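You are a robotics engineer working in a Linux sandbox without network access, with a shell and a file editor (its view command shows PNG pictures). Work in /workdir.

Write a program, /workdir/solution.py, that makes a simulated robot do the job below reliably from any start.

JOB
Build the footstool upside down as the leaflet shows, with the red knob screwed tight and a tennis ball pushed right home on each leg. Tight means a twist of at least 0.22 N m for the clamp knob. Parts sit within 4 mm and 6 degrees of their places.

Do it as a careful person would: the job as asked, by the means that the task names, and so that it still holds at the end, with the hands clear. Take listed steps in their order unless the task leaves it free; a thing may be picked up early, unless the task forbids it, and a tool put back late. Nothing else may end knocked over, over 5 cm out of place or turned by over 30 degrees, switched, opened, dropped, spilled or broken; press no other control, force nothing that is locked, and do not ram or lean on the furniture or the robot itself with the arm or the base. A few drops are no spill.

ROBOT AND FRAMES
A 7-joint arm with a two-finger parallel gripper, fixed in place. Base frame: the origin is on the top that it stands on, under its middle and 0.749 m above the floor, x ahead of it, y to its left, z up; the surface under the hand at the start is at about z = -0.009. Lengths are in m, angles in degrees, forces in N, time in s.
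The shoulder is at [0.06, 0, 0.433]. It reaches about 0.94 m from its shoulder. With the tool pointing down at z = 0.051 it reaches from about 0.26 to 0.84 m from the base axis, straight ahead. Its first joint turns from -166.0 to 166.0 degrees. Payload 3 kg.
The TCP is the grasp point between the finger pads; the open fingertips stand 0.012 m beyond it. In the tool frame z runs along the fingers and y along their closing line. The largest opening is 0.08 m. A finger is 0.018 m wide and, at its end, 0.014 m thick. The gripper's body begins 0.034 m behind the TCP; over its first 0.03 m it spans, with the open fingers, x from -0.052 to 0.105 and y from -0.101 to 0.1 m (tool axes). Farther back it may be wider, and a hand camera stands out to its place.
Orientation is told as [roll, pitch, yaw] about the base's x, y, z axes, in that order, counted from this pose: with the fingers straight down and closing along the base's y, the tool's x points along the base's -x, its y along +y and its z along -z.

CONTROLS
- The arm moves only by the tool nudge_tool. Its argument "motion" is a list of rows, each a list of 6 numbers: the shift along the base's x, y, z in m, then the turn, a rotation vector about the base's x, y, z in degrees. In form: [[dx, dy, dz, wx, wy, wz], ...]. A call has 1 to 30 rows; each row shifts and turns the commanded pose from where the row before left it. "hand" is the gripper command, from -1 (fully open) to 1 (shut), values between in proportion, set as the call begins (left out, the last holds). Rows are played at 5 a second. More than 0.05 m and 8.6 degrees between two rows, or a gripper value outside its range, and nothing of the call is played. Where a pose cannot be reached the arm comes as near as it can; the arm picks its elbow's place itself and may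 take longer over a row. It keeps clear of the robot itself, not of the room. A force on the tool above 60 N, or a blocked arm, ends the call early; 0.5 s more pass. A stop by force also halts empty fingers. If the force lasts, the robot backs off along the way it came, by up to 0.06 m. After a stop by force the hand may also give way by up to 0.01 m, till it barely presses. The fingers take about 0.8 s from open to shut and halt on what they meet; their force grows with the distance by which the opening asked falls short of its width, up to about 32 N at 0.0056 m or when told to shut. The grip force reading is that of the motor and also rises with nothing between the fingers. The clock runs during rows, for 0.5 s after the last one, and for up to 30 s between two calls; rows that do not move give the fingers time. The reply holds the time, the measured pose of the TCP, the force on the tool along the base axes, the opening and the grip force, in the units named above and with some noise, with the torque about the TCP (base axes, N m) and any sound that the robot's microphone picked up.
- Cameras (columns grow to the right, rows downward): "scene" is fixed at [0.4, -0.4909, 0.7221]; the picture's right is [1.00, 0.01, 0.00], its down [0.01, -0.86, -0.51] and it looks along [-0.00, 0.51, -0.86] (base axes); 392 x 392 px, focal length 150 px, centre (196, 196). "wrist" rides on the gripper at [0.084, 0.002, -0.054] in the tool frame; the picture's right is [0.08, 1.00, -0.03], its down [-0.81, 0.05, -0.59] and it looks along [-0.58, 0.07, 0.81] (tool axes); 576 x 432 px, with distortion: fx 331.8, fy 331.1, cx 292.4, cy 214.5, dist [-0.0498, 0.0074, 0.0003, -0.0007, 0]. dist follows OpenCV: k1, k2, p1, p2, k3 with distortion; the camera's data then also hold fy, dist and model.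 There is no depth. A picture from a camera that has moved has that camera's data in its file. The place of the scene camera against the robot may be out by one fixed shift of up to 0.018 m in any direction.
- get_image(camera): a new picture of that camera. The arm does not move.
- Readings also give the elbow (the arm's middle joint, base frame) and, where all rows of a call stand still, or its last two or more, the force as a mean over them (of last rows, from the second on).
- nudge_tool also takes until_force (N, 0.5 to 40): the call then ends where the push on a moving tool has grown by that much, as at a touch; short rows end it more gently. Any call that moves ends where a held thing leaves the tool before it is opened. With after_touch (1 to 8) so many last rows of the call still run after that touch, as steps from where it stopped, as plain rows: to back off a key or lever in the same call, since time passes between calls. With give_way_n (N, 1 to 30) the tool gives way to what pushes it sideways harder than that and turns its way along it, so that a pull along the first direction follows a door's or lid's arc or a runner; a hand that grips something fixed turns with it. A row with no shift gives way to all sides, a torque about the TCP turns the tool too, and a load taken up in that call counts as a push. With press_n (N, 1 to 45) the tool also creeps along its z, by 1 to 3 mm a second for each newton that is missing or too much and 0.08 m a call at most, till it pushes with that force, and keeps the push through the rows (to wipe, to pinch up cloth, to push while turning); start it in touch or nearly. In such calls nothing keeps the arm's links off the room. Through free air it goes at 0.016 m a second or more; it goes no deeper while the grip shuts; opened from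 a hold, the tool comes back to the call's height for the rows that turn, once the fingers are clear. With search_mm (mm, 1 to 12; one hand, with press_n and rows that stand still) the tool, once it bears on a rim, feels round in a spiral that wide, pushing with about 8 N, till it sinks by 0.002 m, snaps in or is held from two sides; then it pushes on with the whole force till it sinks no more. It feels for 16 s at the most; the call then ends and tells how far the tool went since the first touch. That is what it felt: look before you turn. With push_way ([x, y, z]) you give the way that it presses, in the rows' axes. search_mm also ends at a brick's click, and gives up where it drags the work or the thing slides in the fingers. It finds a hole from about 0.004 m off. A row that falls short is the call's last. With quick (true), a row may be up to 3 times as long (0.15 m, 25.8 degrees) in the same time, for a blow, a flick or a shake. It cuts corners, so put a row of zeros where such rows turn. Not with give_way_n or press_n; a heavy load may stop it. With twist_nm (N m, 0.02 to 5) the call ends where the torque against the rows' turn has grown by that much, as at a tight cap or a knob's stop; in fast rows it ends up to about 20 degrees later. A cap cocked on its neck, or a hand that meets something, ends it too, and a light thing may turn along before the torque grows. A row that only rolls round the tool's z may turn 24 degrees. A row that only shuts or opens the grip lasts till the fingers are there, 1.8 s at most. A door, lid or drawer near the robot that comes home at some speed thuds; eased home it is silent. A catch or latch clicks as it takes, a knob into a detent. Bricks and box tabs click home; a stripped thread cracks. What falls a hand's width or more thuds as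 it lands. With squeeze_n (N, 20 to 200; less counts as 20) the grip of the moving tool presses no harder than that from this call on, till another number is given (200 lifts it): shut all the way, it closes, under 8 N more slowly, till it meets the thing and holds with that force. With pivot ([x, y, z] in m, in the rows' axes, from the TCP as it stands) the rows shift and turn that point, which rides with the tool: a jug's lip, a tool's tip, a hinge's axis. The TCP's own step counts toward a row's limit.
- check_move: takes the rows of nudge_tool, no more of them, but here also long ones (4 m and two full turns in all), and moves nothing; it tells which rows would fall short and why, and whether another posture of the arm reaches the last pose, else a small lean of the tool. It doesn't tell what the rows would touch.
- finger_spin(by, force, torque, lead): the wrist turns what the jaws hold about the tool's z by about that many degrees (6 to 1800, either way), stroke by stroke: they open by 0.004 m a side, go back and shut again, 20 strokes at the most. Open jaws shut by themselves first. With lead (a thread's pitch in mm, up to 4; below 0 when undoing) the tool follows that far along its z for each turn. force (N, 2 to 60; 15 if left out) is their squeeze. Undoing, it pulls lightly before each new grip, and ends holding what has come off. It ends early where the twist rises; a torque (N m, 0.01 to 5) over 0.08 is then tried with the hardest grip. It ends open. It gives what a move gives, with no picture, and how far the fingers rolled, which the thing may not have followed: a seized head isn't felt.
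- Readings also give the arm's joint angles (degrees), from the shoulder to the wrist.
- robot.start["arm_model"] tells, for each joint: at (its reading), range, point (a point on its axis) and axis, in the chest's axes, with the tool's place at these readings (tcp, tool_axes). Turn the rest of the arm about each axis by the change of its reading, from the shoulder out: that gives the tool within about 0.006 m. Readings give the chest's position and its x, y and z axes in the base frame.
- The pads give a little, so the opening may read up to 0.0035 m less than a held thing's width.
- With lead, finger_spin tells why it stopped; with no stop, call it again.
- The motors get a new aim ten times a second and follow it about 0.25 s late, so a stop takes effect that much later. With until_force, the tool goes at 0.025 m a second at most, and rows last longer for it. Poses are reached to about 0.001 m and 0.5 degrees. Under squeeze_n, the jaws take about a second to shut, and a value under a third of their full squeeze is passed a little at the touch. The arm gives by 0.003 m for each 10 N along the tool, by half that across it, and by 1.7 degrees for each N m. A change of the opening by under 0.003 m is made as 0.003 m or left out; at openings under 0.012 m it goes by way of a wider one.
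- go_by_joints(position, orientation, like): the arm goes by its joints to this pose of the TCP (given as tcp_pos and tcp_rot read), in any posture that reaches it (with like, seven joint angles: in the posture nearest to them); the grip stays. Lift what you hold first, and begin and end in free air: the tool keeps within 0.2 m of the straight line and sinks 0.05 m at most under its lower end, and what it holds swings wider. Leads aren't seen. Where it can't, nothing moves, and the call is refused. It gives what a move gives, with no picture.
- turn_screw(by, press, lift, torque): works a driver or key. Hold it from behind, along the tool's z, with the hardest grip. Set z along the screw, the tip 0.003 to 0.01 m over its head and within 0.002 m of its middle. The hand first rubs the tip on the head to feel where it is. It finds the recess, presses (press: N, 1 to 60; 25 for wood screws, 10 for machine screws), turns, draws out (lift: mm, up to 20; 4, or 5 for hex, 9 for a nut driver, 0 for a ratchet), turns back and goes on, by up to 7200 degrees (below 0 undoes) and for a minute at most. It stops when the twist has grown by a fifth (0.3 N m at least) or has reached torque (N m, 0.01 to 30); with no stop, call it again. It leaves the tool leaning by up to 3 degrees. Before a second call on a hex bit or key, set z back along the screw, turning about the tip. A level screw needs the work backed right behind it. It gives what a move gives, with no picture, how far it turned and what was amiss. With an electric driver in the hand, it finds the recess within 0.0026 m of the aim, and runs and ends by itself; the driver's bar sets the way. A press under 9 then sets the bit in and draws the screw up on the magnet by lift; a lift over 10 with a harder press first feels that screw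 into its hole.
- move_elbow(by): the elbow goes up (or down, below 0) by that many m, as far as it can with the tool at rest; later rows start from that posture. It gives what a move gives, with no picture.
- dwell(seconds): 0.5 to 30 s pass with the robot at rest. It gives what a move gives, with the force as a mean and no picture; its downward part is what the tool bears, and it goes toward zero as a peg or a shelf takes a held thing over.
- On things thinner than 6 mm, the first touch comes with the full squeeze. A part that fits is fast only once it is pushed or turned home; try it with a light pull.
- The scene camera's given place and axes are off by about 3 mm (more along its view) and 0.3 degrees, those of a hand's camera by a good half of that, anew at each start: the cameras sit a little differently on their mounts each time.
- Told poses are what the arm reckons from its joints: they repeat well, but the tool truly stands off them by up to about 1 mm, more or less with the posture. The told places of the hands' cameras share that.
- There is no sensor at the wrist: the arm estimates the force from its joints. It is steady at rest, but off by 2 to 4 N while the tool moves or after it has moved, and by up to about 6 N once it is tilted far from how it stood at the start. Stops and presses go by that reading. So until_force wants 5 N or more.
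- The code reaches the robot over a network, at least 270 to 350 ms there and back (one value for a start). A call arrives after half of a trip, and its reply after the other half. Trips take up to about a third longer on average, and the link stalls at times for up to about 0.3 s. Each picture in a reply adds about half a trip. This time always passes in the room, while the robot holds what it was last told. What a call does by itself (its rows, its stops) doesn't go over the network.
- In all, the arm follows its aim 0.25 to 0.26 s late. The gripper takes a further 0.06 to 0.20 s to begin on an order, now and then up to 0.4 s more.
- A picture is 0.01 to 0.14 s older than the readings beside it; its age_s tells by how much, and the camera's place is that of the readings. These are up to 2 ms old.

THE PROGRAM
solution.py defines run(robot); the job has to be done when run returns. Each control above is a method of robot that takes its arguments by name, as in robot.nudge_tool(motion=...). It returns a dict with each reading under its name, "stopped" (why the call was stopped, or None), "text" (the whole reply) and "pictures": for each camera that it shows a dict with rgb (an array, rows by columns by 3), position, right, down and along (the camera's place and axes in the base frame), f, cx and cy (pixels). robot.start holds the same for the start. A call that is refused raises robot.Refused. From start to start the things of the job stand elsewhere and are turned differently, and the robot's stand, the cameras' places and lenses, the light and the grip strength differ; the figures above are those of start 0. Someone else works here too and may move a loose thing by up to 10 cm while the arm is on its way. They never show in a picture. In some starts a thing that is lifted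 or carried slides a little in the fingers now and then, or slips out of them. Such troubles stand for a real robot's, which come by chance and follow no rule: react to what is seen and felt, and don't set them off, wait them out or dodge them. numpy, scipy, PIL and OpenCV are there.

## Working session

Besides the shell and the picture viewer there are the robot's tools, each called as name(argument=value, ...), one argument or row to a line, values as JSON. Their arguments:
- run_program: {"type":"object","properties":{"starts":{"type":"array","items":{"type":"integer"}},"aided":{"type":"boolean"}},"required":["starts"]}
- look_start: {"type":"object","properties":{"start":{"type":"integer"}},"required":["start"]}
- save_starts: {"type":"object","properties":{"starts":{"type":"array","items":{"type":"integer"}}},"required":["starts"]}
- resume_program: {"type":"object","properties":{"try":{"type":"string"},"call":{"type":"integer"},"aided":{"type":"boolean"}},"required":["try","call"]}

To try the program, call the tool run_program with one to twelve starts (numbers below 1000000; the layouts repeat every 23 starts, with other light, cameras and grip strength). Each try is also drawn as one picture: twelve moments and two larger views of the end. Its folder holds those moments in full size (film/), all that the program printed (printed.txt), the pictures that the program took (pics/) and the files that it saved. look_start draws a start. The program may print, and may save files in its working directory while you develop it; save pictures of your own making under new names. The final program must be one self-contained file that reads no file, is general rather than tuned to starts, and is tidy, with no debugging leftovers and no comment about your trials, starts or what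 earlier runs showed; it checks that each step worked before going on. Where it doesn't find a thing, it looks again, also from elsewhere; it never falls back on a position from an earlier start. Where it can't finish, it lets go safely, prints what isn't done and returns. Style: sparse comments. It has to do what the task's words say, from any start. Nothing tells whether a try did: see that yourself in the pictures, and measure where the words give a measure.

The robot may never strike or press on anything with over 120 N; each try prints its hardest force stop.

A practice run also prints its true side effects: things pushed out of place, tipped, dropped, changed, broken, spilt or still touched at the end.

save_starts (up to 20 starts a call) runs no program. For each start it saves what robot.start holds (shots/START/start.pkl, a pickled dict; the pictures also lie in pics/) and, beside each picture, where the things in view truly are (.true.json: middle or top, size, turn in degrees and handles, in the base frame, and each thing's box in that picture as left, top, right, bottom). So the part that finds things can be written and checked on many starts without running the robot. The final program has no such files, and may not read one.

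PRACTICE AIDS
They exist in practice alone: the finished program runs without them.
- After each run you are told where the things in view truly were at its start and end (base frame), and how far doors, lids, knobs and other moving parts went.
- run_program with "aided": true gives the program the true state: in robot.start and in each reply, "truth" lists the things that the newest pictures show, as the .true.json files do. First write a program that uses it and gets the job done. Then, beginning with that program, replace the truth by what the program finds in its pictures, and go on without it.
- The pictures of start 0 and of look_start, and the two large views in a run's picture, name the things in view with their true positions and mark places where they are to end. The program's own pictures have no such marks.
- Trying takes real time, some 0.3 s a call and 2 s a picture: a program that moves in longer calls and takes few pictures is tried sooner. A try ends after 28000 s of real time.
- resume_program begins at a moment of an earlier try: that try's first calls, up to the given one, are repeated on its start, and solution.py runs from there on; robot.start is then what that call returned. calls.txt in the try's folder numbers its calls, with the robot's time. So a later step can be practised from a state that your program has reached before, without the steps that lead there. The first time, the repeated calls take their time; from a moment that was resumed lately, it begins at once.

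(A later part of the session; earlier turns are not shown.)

```bash
cd /workdir; wc -l dev/src/*.py; ls runs | tail -20
```

```text
   88 dev/src/1_geometry.py
   88 dev/src/2_parts.py
  150 dev/src/3_vision.py
  204 dev/src/4_search.py
  270 dev/src/5_arm.py
  588 dev/src/6_job.py
 1388 total
025_start0
025_start10
025_start11
025_start13
025_start15
025_start4
025_start7
025_start8
026_start18
027_start11
027_start13
027_start19
027_start20
027_start22
027_start4
028_start19
029_start16
029_start17
029_start20
029_start22
```

```bash
cd /workdir/dev; cat src/1_geometry.py src/2_parts.py; cat mk.py
```

```text
"""Builds the footstool upside down: four legs, the cross brace, the clamp knob, four tennis balls."""
from contextlib import suppress
from dataclasses import dataclass, field, replace
from functools import cached_property
from itertools import product

import cv2
import numpy as np
from scipy.linalg import block_diag
from scipy.spatial.transform import Rotation

UP = np.array([0.0, 0.0, 1.0])
DOWN = np.diag([-1.0, 1.0, -1.0])


# ---------------------------------------------------------------- geometry

def norm(v):
    return np.linalg.norm(v, axis=-1)


def unit(v):
    return v / np.maximum(norm(v), 1e-12)[..., None]


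def dot(a, b):
    return np.sum(a * b, -1)


def apart(a, b):
    """Distance as seen from above."""
    return norm((a - b)[..., :2])


def at_height(p, z):
    return np.array([p[0], p[1], z])


def heading(v):
    return np.degrees(np.arctan2(v[..., 1], v[..., 0]))


def between(a, b):
    return np.degrees(np.arccos(np.clip(dot(a, b), -1, 1)))


def turn(axis, degrees):
    a = np.radians(degrees)
    i, j = (axis + 1) % 3, (axis + 2) % 3
    m = np.zeros(np.shape(a) + (3, 3))
    m[..., axis, axis] = 1
    m[..., i, i] = m[..., j, j] = np.cos(a)
    m[..., j, i] = np.sin(a)
    m[..., i, j] = -np.sin(a)
    return m


def rotation(vector):
    return Rotation.from_rotvec(vector).as_matrix()


def turned(a, b):
    """The rotation vector, in degrees, from axes a to axes b."""
    return Rotation.from_matrix(b @ np.swapaxes(a, -1, -2)).as_rotvec(degrees=True)


def swing(a, b):
    """The shortest rotation that takes direction a to direction b."""
    return rotation(unit(np.cross(a, b) + [1e-9, 0, 0]) * np.radians(between(a, b))[..., None])


def attitude(yaw, pitch):
    """Tool axes for a yaw and a lean about the closing line."""
    return turn(2, yaw) @ turn(1, pitch) @ DOWN


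def circle(radius, z=0.0, count=48, start=0.0):
    return turn(2, start + np.arange(count) * 360 / count) @ np.array([radius, 0, z])


def sphere(count):
    """Evenly spread directions."""
    i = np.arange(count)
    return turn(2, 137.508 * i) @ turn(1, np.degrees(np.arccos(1 - 2 * i / (count - 1)))) @ UP


def combinations(*axes):
    return [a.ravel() for a in np.meshgrid(*axes, indexing='ij')]
# ---------------------------------------------------------------- the parts, at scale 1, from the middle of their feet

SOCKETS = circle(0.0884, count=4, start=45)
SEAT_RADIUS, SEAT_TOP, SOCKET_FLOOR, SOCKET_RIM, ROD_TOP = 0.13, 0.02, 0.023, 0.053, 0.132
LEG_LENGTH, LEG_SHOULDER = 0.154, 0.082
BRACE_HEIGHT = 0.015
KNOB_HEIGHT = 0.022
BALL_RADIUS, BALL_MIDDLE = 0.0312, 0.0285
TRAY_FLOOR = 0.004
HOLDERS = {'cup': (0.024, 0.018), 'peg': (0.016, 0.008)}  # height and radius; legs and balls come in these
LEAFLET = np.array([0.203, 0.093, 0.256])  # half width, half depth, height; it leans back toward +y


def lathe(*profile):
    return np.vstack([circle(radius, z) for radius, z in profile])


def block(xs, ys, zs):
    return np.stack(combinations(xs, ys, zs), -1)


def brace_pieces():
    section = block([0.01, 0.017], [0], [0.008])
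    ring = [np.vstack([section @ turn(2, a + step).T for step in (0, 10, 20)]) for a in range(0, 360, 20)]
    arm = block([0, 0.075], [-0.0085, 0.0085], [0.0065])
    return ([lathe((0.012, 0.007), (0.012, BRACE_HEIGHT))] + [arm @ turn(2, heading(s)).T for s in SOCKETS]
            + [piece + s for s in SOCKETS for piece in ring])


# Each outline is that of a union of convex pieces. The seat is known by its sockets' flanges.
PIECES = {
    'seat': [circle(0.026, SOCKET_FLOOR) + s for s in SOCKETS],
    'leg': [lathe((0.0108, 0), (0.0118, 0.002), (0.0118, LEG_SHOULDER)),
            lathe((0.009, LEG_SHOULDER), (0.009, 0.1503), (0.0065, LEG_LENGTH))],
    'brace': brace_pieces(),
    'knob': [lathe((0.0164, 0.006), (0.0164, 0.019), (0.013, KNOB_HEIGHT)), lathe((0.008, 0), (0.008, 0.006))],
    'ball': [lathe(*[(BALL_RADIUS * np.sin(a), BALL_RADIUS * np.cos(a)) for a in np.linspace(0, np.pi, 25)])],
}
# Pieces that hide what is behind them, but give no clear outline.
SCREENS = {
    'cup': [lathe((0.016, 0), (0.016, 0.024))],
    'seat': [lathe((0.016, SEAT_TOP), (0.016, SOCKET_RIM)) + s for s in SOCKETS]
    + [lathe((0.004, SEAT_TOP), (0.004, ROD_TOP))],
}
# Round-ended rods (from, to, radius) that cover a part as an obstacle.
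RODS = {
    'seat': [(s + UP * SEAT_TOP, s + UP * 0.042, 0.018) for s in SOCKETS] + [(UP * SEAT_TOP, UP * 0.128, 0.005)],
    'leg': [(UP * 0.01, UP * 0.144, 0.011)],
    'brace': [(1.06 * s + UP * 0.006, -1.06 * s + UP * 0.006, 0.011) for s in SOCKETS[:2]],
    'knob': [(UP * 0.012, UP * 0.012, 0.017)],
    'ball': [(UP * 0, UP * 0, 0.032)],
}
MIDDLE = {'seat': SEAT_TOP, 'leg': LEG_LENGTH / 2, 'brace': BRACE_HEIGHT / 2, 'knob': KNOB_HEIGHT / 2, 'ball': 0.0}


@dataclass(eq=False)
class Thing:
    """A part's pose. A ball counts from its centre, with its hole toward -z."""
    kind: str
    p: np.ndarray
    rot: np.ndarray = field(default_factory=lambda: np.eye(3))
    scale: float = 1.0
    support: float = 0.0

    def place(self, points):
        return self.p + self.scale * np.asarray(points) @ self.rot.T

    @property
    def axis(self):
        return self.rot[:, 2]

    @property
    def tilt(self):
        return between(self.axis, UP)

    @property
    def middle(self):
        return self.place(UP * MIDDLE[self.kind])

    @property
    def hull(self):
        return self.place(np.vstack([*PIECES[self.kind], np.zeros(3)]))

    def moved(self, rot, shift):
        return replace(self, p=rot @ self.p + shift, rot=rot @ self.rot)

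    def varied(self, change):
        return replace(self, p=self.p + change[:3], rot=rotation(change[3:6]) @ self.rot, scale=self.scale + change[6])
import lib,sys
s=open('/workdir/dev/built.py').read()
if 'final' not in sys.argv:
    res=next((a for a in sys.argv[1:] if ':' in a),None)
    s+=f'''

def run(robot):
    import sys; sys.path.insert(0,'/workdir/dev'); import debug
    class M: pass
    m=M(); m.__dict__=globals()
    debug.wrap(m,robot,globals().get('main'),{res!r})
'''
    for f in sys.argv[1:]:
        if ':' not in f: s+=open(f).read()
open('/workdir/solution.py','w').write(s)
```

```bash
cd /workdir/dev; cat src/3_vision.py src/4_search.py
```

```text
# ---------------------------------------------------------------- measuring in pictures

FINGER = [block([-0.011, 0.011], [-0.001, 0.016], [-0.013, 0.013]),
          np.vstack([block([-0.011, 0.011], [0, 0.017], [0.012]), block([-0.013, 0.013], [0, 0.029], [-0.025, -0.04])])]


class View:
    """A picture of the wrist camera. `mount` corrects the camera's told place and axes; all views share it."""

    def __init__(self, picture, tcp, tool, gap, mount):
        self.rgb = cv2.GaussianBlur(np.asarray(picture['rgb'], np.float32), (0, 0), 0.7)
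        self.size = np.array(self.rgb.shape[1::-1])
        self.told_eye = np.array(picture['position'], float)
        axes = np.array([picture['right'], picture['down'], picture['along']], float).T
        self.told_axes = Rotation.from_matrix(axes).as_matrix()
        self.focal = np.array([picture['f'], picture.get('fy', picture['f'])])
        self.centre = np.array([picture['cx'], picture['cy']]) - 0.5
        self.distortion = picture.get('dist', np.zeros(5))
        self.tcp, self.tool, self.mount = tcp, tool, mount
        self.fingers = [tcp + ((f + [0, gap / 2, 0]) * [1, side, 1]) @ tool.T for f in FINGER for side in (-1, 1)]

    @property
    def eye(self):
        return self.told_eye + self.told_axes @ self.mount[:3]

    def pixels(self, points, change=0.0):
        mount = self.mount + change
        c = ((points - self.told_eye) @ self.told_axes - mount[:3]) @ rotation(mount[3:])
        x, y = (c[..., i] / np.maximum(c[..., 2], 0.01) for i in (0, 1))
        k1, k2, p1, p2, k3 = self.distortion
        r = np.minimum(x * x + y * y, 2.0)
        gain = 1 + r * (k1 + r * (k2 + r * k3)) + 2 * (p1 * y + p2 * x)
        return np.stack([x * gain + p2 * r, y * gain + p1 * r], -1) * self.focal + self.centre

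    def mask(self, pieces, margin=0):
        mask = np.zeros(self.rgb.shape[:2], np.uint8)
        for piece in pieces:
            cv2.fillConvexPoly(mask, cv2.convexHull(np.round(self.pixels(piece)).astype(np.int32)), 1)
        return cv2.dilate(mask, np.ones((2 * margin + 1,) * 2, np.uint8)) > 0

    @cached_property
    def blind(self):
        blind = self.mask(self.fingers, 4)
        blind[:3] = blind[-3:] = blind[:, :3] = blind[:, -3:] = True
        return blind

    @cached_property
    def cues(self):
        """For each kind a picture that is higher by about 1 or more on such a thing than around it."""
        light = np.log(self.rgb + 10)
        r, g, b = np.moveaxis(light, -1, 0)
        metal = (light.min(-1) - 0.6 * light.max(-1)) / 0.25
        detail = np.abs(b - cv2.GaussianBlur(b, (0, 0), 3))
        return {'ball': (g - b - 1.5 * np.maximum(r - g, 0) - 1.5 * np.maximum(g - r - 0.15, 0)) / 0.35,
                'knob': (r - g - 0.5 * np.abs(g - b)) / 0.3,
                'leg': (0.4 * light.min(-1) - 1.1 * light.max(-1) - np.maximum(2.5 * (g - r), r - g)) / 0.4,
                'leaflet': np.minimum(light.min(-1) - np.maximum(light.max(-1), np.median(r) - 0.4), -0.15) / 0.2,
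                'print': np.minimum(cv2.GaussianBlur(np.minimum(detail, 0.2), (0, 0), 8) / 0.08, 1),
                'brace': metal, 'seat': metal}

    def nearest(self, image, uv):
        i = np.clip(np.round(uv), 0, self.size - 1).astype(int)
        return image[i[..., 1], i[..., 0]]

    def screened(self, things):
        screens = [t.place(piece) for t in things if t.kind != 'seat' for piece in PIECES.get(t.kind, ())]
        screens += [t.place(piece) for t in things for piece in SCREENS.get(t.kind, ())]
        return self.blind | self.mask(screens, 2)

    def outline(self, thing, others=()):
        """Points on the thing's unhidden outline, and their outward normals in the picture."""
        pieces = [thing.place(piece) for piece in PIECES[thing.kind]]
        points, normals = [], []
        for piece in pieces:
            uv = self.pixels(piece)
            order = cv2.convexHull(uv.astype(np.float32), returnPoints=False)[:, 0]
            order = np.append(order, order[0])
            sides = np.diff(uv[order], axis=0)
            run = np.append(0, np.cumsum(norm(sides)))
            stations = np.arange(min(1.5, run[-1] / 2), run[-1], 3.0)
            points.append(np.stack([np.interp(stations, run, c) for c in piece[order].T], -1))
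            normals.append(unit(sides[np.searchsorted(run, stations) - 1])[:, ::-1] * [1, -1])
        points, normals = np.vstack(points), np.vstack(normals)
        uv = self.pixels(points)
        hidden = self.nearest(self.screened([*others] + [thing] * (thing.kind == 'seat')), uv)
        hidden |= self.nearest(self.mask(pieces), uv + 2 * normals)
        return points[~hidden], normals[~hidden]

    def edges(self, kind, uv, normals, reach):
        """For each point, how far along its normal an edge of that kind of thing lies (NaN: nowhere)."""
        steps = np.arange(-reach - 3, reach + 3.1, 0.5)
        where = (uv[:, None] + steps[:, None] * normals[:, None]).astype(np.float32)
        colour, cue = (cv2.remap(image, where, None, cv2.INTER_CUBIC, borderMode=cv2.BORDER_REPLICATE)
                       for image in (self.rgb, self.cues[kind]))
        slope = norm(colour[:, 7:-5] - colour[:, 5:-7])
        total = np.cumsum(cue, 1)
        fall = (total[:, 5:-7] - total[:, :-12] - total[:, 11:-1] + total[:, 6:-6]) / 5
        before, here, after = slope[:, :-2], slope[:, 1:-1], slope[:, 2:]
        steps, fall = steps[7:-7], fall[:, 1:-1]
        merit = np.sqrt(here) * np.minimum(fall, 1.5) * np.exp(-(steps / reach) ** 2)
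        merit *= (here >= before) & (here > after) & (here > 3) & (fall > 0.2)
        peak = steps + 0.25 * (after - before) / np.maximum(2 * here - before - after, 1e-6)
        return np.where(merit.max(1) > 0, peak[np.arange(len(uv)), merit.argmax(1)], np.nan)


def leeway(across=0.02, height=0.0, lean=0.0, yaw=0.0, scale=0.0):
    """Rows of likely changes to a thing: shift, turn and scale."""
    return np.diag([across, across, height, *np.radians([lean, lean, yaw]), scale])


def fit(guess, views, freedom, others=(), reach=0.006, calibrate=False):
    """Moves the guess till its outline lies on the pictures' edges; `support` is the share of it that does."""
    mount, swell = slice(7, 13), 13  # blur makes an outline look a little wider or narrower all round
    free = block_diag(freedom, calibrate * np.diag([0.002, 0.002, 0.003, 0.003, 0.003, 0.003]), 0.5)
    free = free[free.any(1)]
    x = np.zeros(len(free))
    support = 0.0
    for narrowing in (1, 1, 0.6, 0.35, 0.2, 0):
        thing = guess.varied(x @ free)
        matches, wanted = [], 0
        for view in views:
            points, normals = view.outline(thing, others)
            if len(points) < 8:
                continue
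            uv = view.pixels(points, (x @ free)[mount])
            width = np.clip(round(narrowing * reach * view.focal[0] / norm(thing.middle - view.eye)), 3, 30)
            offsets = view.edges(thing.kind, uv, normals, width)
            ok = np.isfinite(offsets)
            local = (points[ok] - thing.p) @ thing.rot / thing.scale
            matches.append((view, local, normals[ok], dot(uv, normals)[ok] + offsets[ok], np.full(ok.sum(), width / 4)))
            wanted += len(points)
        if sum(len(match[1]) for match in matches) < 10:
            return replace(guess, support=0.0)

        def misses(x):
            change = x @ free
            trial = guess.varied(change)
            return np.concatenate([dot(view.pixels(trial.place(local), change[mount]), normals) + change[swell] - goal
                                   for view, local, normals, goal, _ in matches])

        tolerance = np.concatenate([match[4] for match in matches])
        miss = misses(x)
        slopes = np.stack([misses(x + 1e-3 * e) - miss for e in np.eye(len(x))], -1) / 1e-3
        for _ in range(6):
            weighted = slopes.T * 0.25 / (1 + (miss / tolerance) ** 2)
            step = np.linalg.solve(weighted @ slopes + np.eye(len(x)), -weighted @ miss - x)
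            x, miss = x + step, miss + slopes @ step
        support = np.sum(np.abs(miss) < 1.3) / wanted
    views[0].mount += (x @ free)[mount]
    return replace(guess.varied(x @ free), support=support)
# ---------------------------------------------------------------- finding things

GRID = 0.004


def contrast(kind, views, places, probes):
    """Mean cue step from the inner to the outer probe points round each place, over the views that show them."""
    total, count = np.zeros(len(places)), np.zeros(len(places))
    for view in views:
        shown = ~view.nearest(view.blind, view.pixels(places))
        if not shown.any():
            continue
        here = places[shown, None]
        inner, outer = (view.pixels(here + offsets) for offsets in probes(unit(here - view.eye)))
        valid = ~(view.nearest(view.blind, inner) | view.nearest(view.blind, outer))
        step = view.nearest(view.cues[kind], inner) - view.nearest(view.cues[kind], outer)
        total[shown] += np.mean(np.clip(step, -1, 1) * valid, 1)
        count[shown] += np.mean(valid, 1)
    return total / (count + 0.06 * len(views))


def average(cue, views, points, least=1, screens=()):
    """Mean of cue(view) over the last axis of points and over the views that show them."""
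    total = count = 0
    for view in views:
        uv = view.pixels(points)
        shown = ~view.nearest(view.screened(screens), uv)
        total, count = total + np.sum(view.nearest(cue(view), uv) * shown, -1), count + np.sum(shown, -1)
    return total / np.maximum(count, least)


def flat_probes(inner, outer):
    return lambda sight: (circle(inner, count=8), circle(outer, count=8))


def round_probes(inner, outer):
    def probes(sight):
        side = unit(np.cross(sight, [1.0, 0.0, 0.0]))
        ring = circle(1, count=10)
        ring = ring[:, :1] * side + ring[:, 1:2] * np.cross(sight, side)
        return inner * ring, outer * ring
    return probes


def rod_probes(axis):
    def probes(sight):
        side = unit(np.cross(sight, axis))
        stations = np.linspace(-0.045, 0.07, 6)[:, None] * axis
        beyond = stations[-1] + 0.018 * np.cross(side, sight)
        return (np.vstack([stations, stations, stations[-1], stations[-1]]),
                np.concatenate([stations + 0.017 * side, stations - 0.017 * side, beyond, beyond], 1))
    return probes


PROBES = {'seat': flat_probes(0.02, 0.034), 'brace': flat_probes(0.0135, 0.023), 'leg': rod_probes(UP),
          'knob': round_probes(0.009, 0.024), 'ball': round_probes(0.022, 0.038)}


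def patch(centre, radius, z, step=GRID):
    steps = np.arange(-radius, radius + step / 2, step)
    return block(centre[0] + steps, centre[1] + steps, [z]), len(steps)


def peaks(score, places, spacing, count, least):
    score, found = score.copy(), []
    while len(found) < count and score.max() > least:
        found.append(score.argmax())
        score[apart(places, places[found[-1]]) < spacing] = -1
    return found


def candidates(kind, views, centre, radius, floor, scale):
    """Likely poses of upright things of a kind that stand at about that height, best first."""
    height = {'seat': SOCKET_FLOOR, 'brace': 0.008, 'leg': LEG_LENGTH / 2, 'knob': 0.015, 'ball': BALL_MIDDLE}[kind]
    places, side = patch(centre, radius, floor + height * scale)
    score = contrast(kind, views, places, PROBES[kind])
    yaw = np.zeros(len(places))
    if kind in ('seat', 'brace'):
        yaws = np.arange(0, 90, 3)
        shifts = np.round(-scale * SOCKETS @ turn(2, -yaws) / GRID).astype(int)[..., :2]
        corners = np.array([[np.roll(score.reshape(side, side), s, (0, 1)).ravel() for s in four] for four in shifts])
        squares = (corners.min(1) + corners.mean(1)) / 2
        score, yaw = squares.max(0), yaws[squares.argmax(0)]
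    feet = places if kind == 'ball' else places - UP * height * scale
    return [Thing(kind, feet[i], turn(2, yaw[i]), scale, score[i]) for i in peaks(score, places, 0.024, 14, 0.3)]


def find_leaflet(views, seat, balls):
    """The leaflet faces the balls and the seat; it is known by its colourless paper against the table."""
    edge = np.vstack([block(np.linspace(-0.8, 0.8, 8), [-1], [0]), block([-0.8, 0, 0.8], [1], [0]),
                      block([-1, 1], [-0.7, 0, 0.7], [0]), block([-1, 1], [-0.5], [0.3]), block([-1, 1], [0], [0.6])])
    rims = edge * LEAFLET + np.array([-0.015, 0.02])[:, None, None] * np.trunc(edge)
    face = np.vstack([block(np.linspace(-0.7, 0.7, 5), [1.6 * z - 1], [z]) for z in (0.25, 0.5, 0.75)]) * LEAFLET

    def best(centre, radius, step, yaw):
        rot = turn(2, yaw)
        places = patch(centre, radius, seat.p[2], step)[0]
        to_seat, to_balls = (seat.p - places) @ rot, (balls - places) @ rot
        places = places[(np.abs(to_seat[:, 1] + 0.25) < 0.13) & (apart(to_balls, [0, -0.27, 0]) < 0.13)]
        if not len(places):
            return Thing('leaflet', centre)
        score = contrast('leaflet', views, places, lambda sight: rims @ rot.T)
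        score *= np.minimum(average(lambda view: view.cues['print'], views, places[:, None] + face @ rot.T), 0.7) ** 2
        return Thing('leaflet', places[score.argmax()], rot, support=score.max())

    rough = max((best(balls, 0.4, 0.014, yaw) for yaw in range(0, 360, 6)), key=lambda t: t.support)
    yaws = heading(rough.rot[:, 0]) + np.arange(-6, 7, 2)
    return max((best(rough.p, 0.02, 0.005, yaw) for yaw in yaws), key=lambda t: t.support)


SURE = {'seat': 0.8, 'leg': 0.65, 'brace': 0.7, 'knob': 0.75, 'ball': 0.5}
COLOUR = {'leg': -8.8, 'knob': 1.2, 'ball': 1.4}


def coloured(thing, views, screens):
    """Share of the thing's middle, over two or more views, that has the colour of its kind."""
    if thing.kind not in COLOUR:
        return 1.0
    a, b, radius = RODS[thing.kind][0]
    points = thing.place(np.linspace(a, b, 12) + circle(radius * (0.33 if thing.kind == 'leg' else 0.6), count=12))
    return average(lambda view: view.cues[thing.kind] > COLOUR[thing.kind], views, points, 2 * len(points), screens)


def tumbled(kind, views, centre, radius, table, scale):
    """Likely poses of things of a kind that lie anyhow."""
    places = np.vstack([patch(centre, radius, table + z, 0.005)[0] for z in np.arange(0.01, 0.07, 0.008)])
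    if kind == 'brace':
        rings = places[peaks(contrast(kind, views, places, PROBES[kind]), places, 0.024, 14, 0.25)]
        a, b, c = (rings[i] for i in combinations(*[np.arange(len(rings))] * 3))
        normals = unit(np.cross(b - a, c - b))
        sides = np.array([norm(b - a), norm(c - b), norm(c - a) / np.sqrt(2)]) - scale * norm(SOCKETS[0] - SOCKETS[1])
        squares = np.flatnonzero((np.abs(sides).max(0) < 0.01) & (normals[:, 2] > 0.7))
        rots = np.stack([unit(b - a), np.cross(normals, unit(b - a)), normals], -1)
        return [Thing(kind, (a[i] + c[i]) / 2 - 0.007 * normals[i], rots[i], scale) for i in squares]
    places = places[average(lambda view: view.cues[kind] > COLOUR[kind], views, places[:, None], 2) > 0.6]
    if not len(places):
        return []
    if kind == 'leg':
        axes = np.vstack([circle(np.cos(a), np.sin(a), 30)[:15] for a in (0, 0.22, -0.22)])
        scores = np.array([contrast(kind, views, places, rod_probes(axis)) for axis in axes])
        poses = [(places[i], sign * axes[scores[:, i].argmax()])
                 for i in peaks(scores.max(0), places, 0.012, 24, 0.25) for sign in (1, -1)]
    else:
        poses = [(places[i], axis) for i in peaks(contrast(kind, views, places, PROBES[kind]), places, 0.03, 5, 0.3)
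                 for axis in (sphere(16) if kind == 'knob' else [UP])]
    return [Thing(kind, p - scale * MIDDLE[kind] * axis, swing(UP, axis), scale) for p, axis in poses]


def bore_shown(knob, views):
    """Near 1 if the dark bore shows where the knob's underside faces a camera, near -1 if it does not."""
    votes = []
    for view in views:
        if dot(unit(knob.p - view.eye), knob.axis) > 0.5:
            bore, rim = (view.nearest(view.rgb[..., 0], view.pixels(knob.place(circle(r)))) for r in (0.002, 0.007))
            votes.append(1 if bore.min() < 0.6 * np.median(rim) else -1)
    return sum(votes) / max(len(votes), 1)


def with_hole(ball, views, others):
    """Turns the ball's pose till its seam and its hole lie where the pictures show them."""
    skin, bare, dark, seam = sphere(6000), [], [], []
    for view in views:
        points = ball.p + ball.scale * BALL_RADIUS * skin
        uv = view.pixels(points)
        shown = (dot(skin, unit(view.eye - points)) > 0.4) & ~view.nearest(view.screened(others), uv)
        if shown.sum() > 100:
            colour, ground = (view.nearest(image, uv[shown]) for image in (view.rgb, cv2.medianBlur(view.rgb.astype('u1'), 9)))
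            bare.append(skin[shown][::8])
            dark.append((colour[:, 1] < 0.35 * np.percentile(colour[:, 1], 70))[::8])
            seam.append(skin[shown][np.argsort((ground[:, 2] + 30.0) / (colour[:, 2] + 30))[:shown.sum() // 20]])
    if not seam:
        return ball
    bare, dark, seam = np.vstack(bare), np.concatenate(dark), np.vstack(seam)
    rots = (swing(UP, sphere(500))[:, None] @ turn(2, np.arange(0, 180, 10))).reshape(-1, 3, 3)
    for width in (0.1, 0.05, 0.03):
        x, y, z = np.moveaxis(seam @ rots, -1, 0)
        score = np.exp(-((x * y + 0.067 * z - 0.217 * z ** 3) / width) ** 2).sum(1)
        score += (rots[:, :, 2] @ bare.T < -0.93) @ (4.0 * dark - 2)
        ball = replace(ball, rot=rots[score.argmax()])
        rots = rotation(block(*[np.linspace(-width, width, 7)] * 3)) @ ball.rot
    return ball if ball.tilt > 10 else replace(ball, rot=np.eye(3))


def detect(kind, views, centre, radius, table, scale, known=(), anyhow=False):
    """The things of a kind round that place, other than the known ones, surest first."""
    guesses = [(guess, leeway(height=0.002, yaw=5 * (kind == 'brace')), 0.05)
               for floor in [0.75 * TRAY_FLOOR] + [SEAT_TOP] * anyhow
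               for guess in candidates(kind, views, centre, radius, table + floor, scale)]
    if anyhow:
        freedom = leeway(height=0.01, lean=20 * (kind != 'ball'), yaw=20 * (kind != 'ball'))
        guesses += [(guess, freedom, 0.0) for guess in tumbled(kind, views, centre, radius, table, scale)]
    fits = []
    for guess, freedom, favour in guesses:
        if coloured(guess, views, known) > 0.5:
            cups = [Thing('cup', guess.p)] * (kind == 'leg' and favour > 0)
            thing = fit(guess, views, freedom, [*known, *cups], reach=0.006 if kind == 'knob' else 0.01)
            fits.append((thing.support + favour + (kind == 'knob' and 0.2 * bore_shown(thing, views)), thing))
    found = []
    for _, thing in sorted(fits, key=lambda pair: -pair[0]):
        taken = any(distance(thing.middle) < RODS[kind][0][2] / 2
                    for other in (*known, *found) for distance in solids(other))
        if thing.support > SURE[kind] and coloured(thing, views, known) > 0.6 and not taken:
            found.append(thing)
    return found
```

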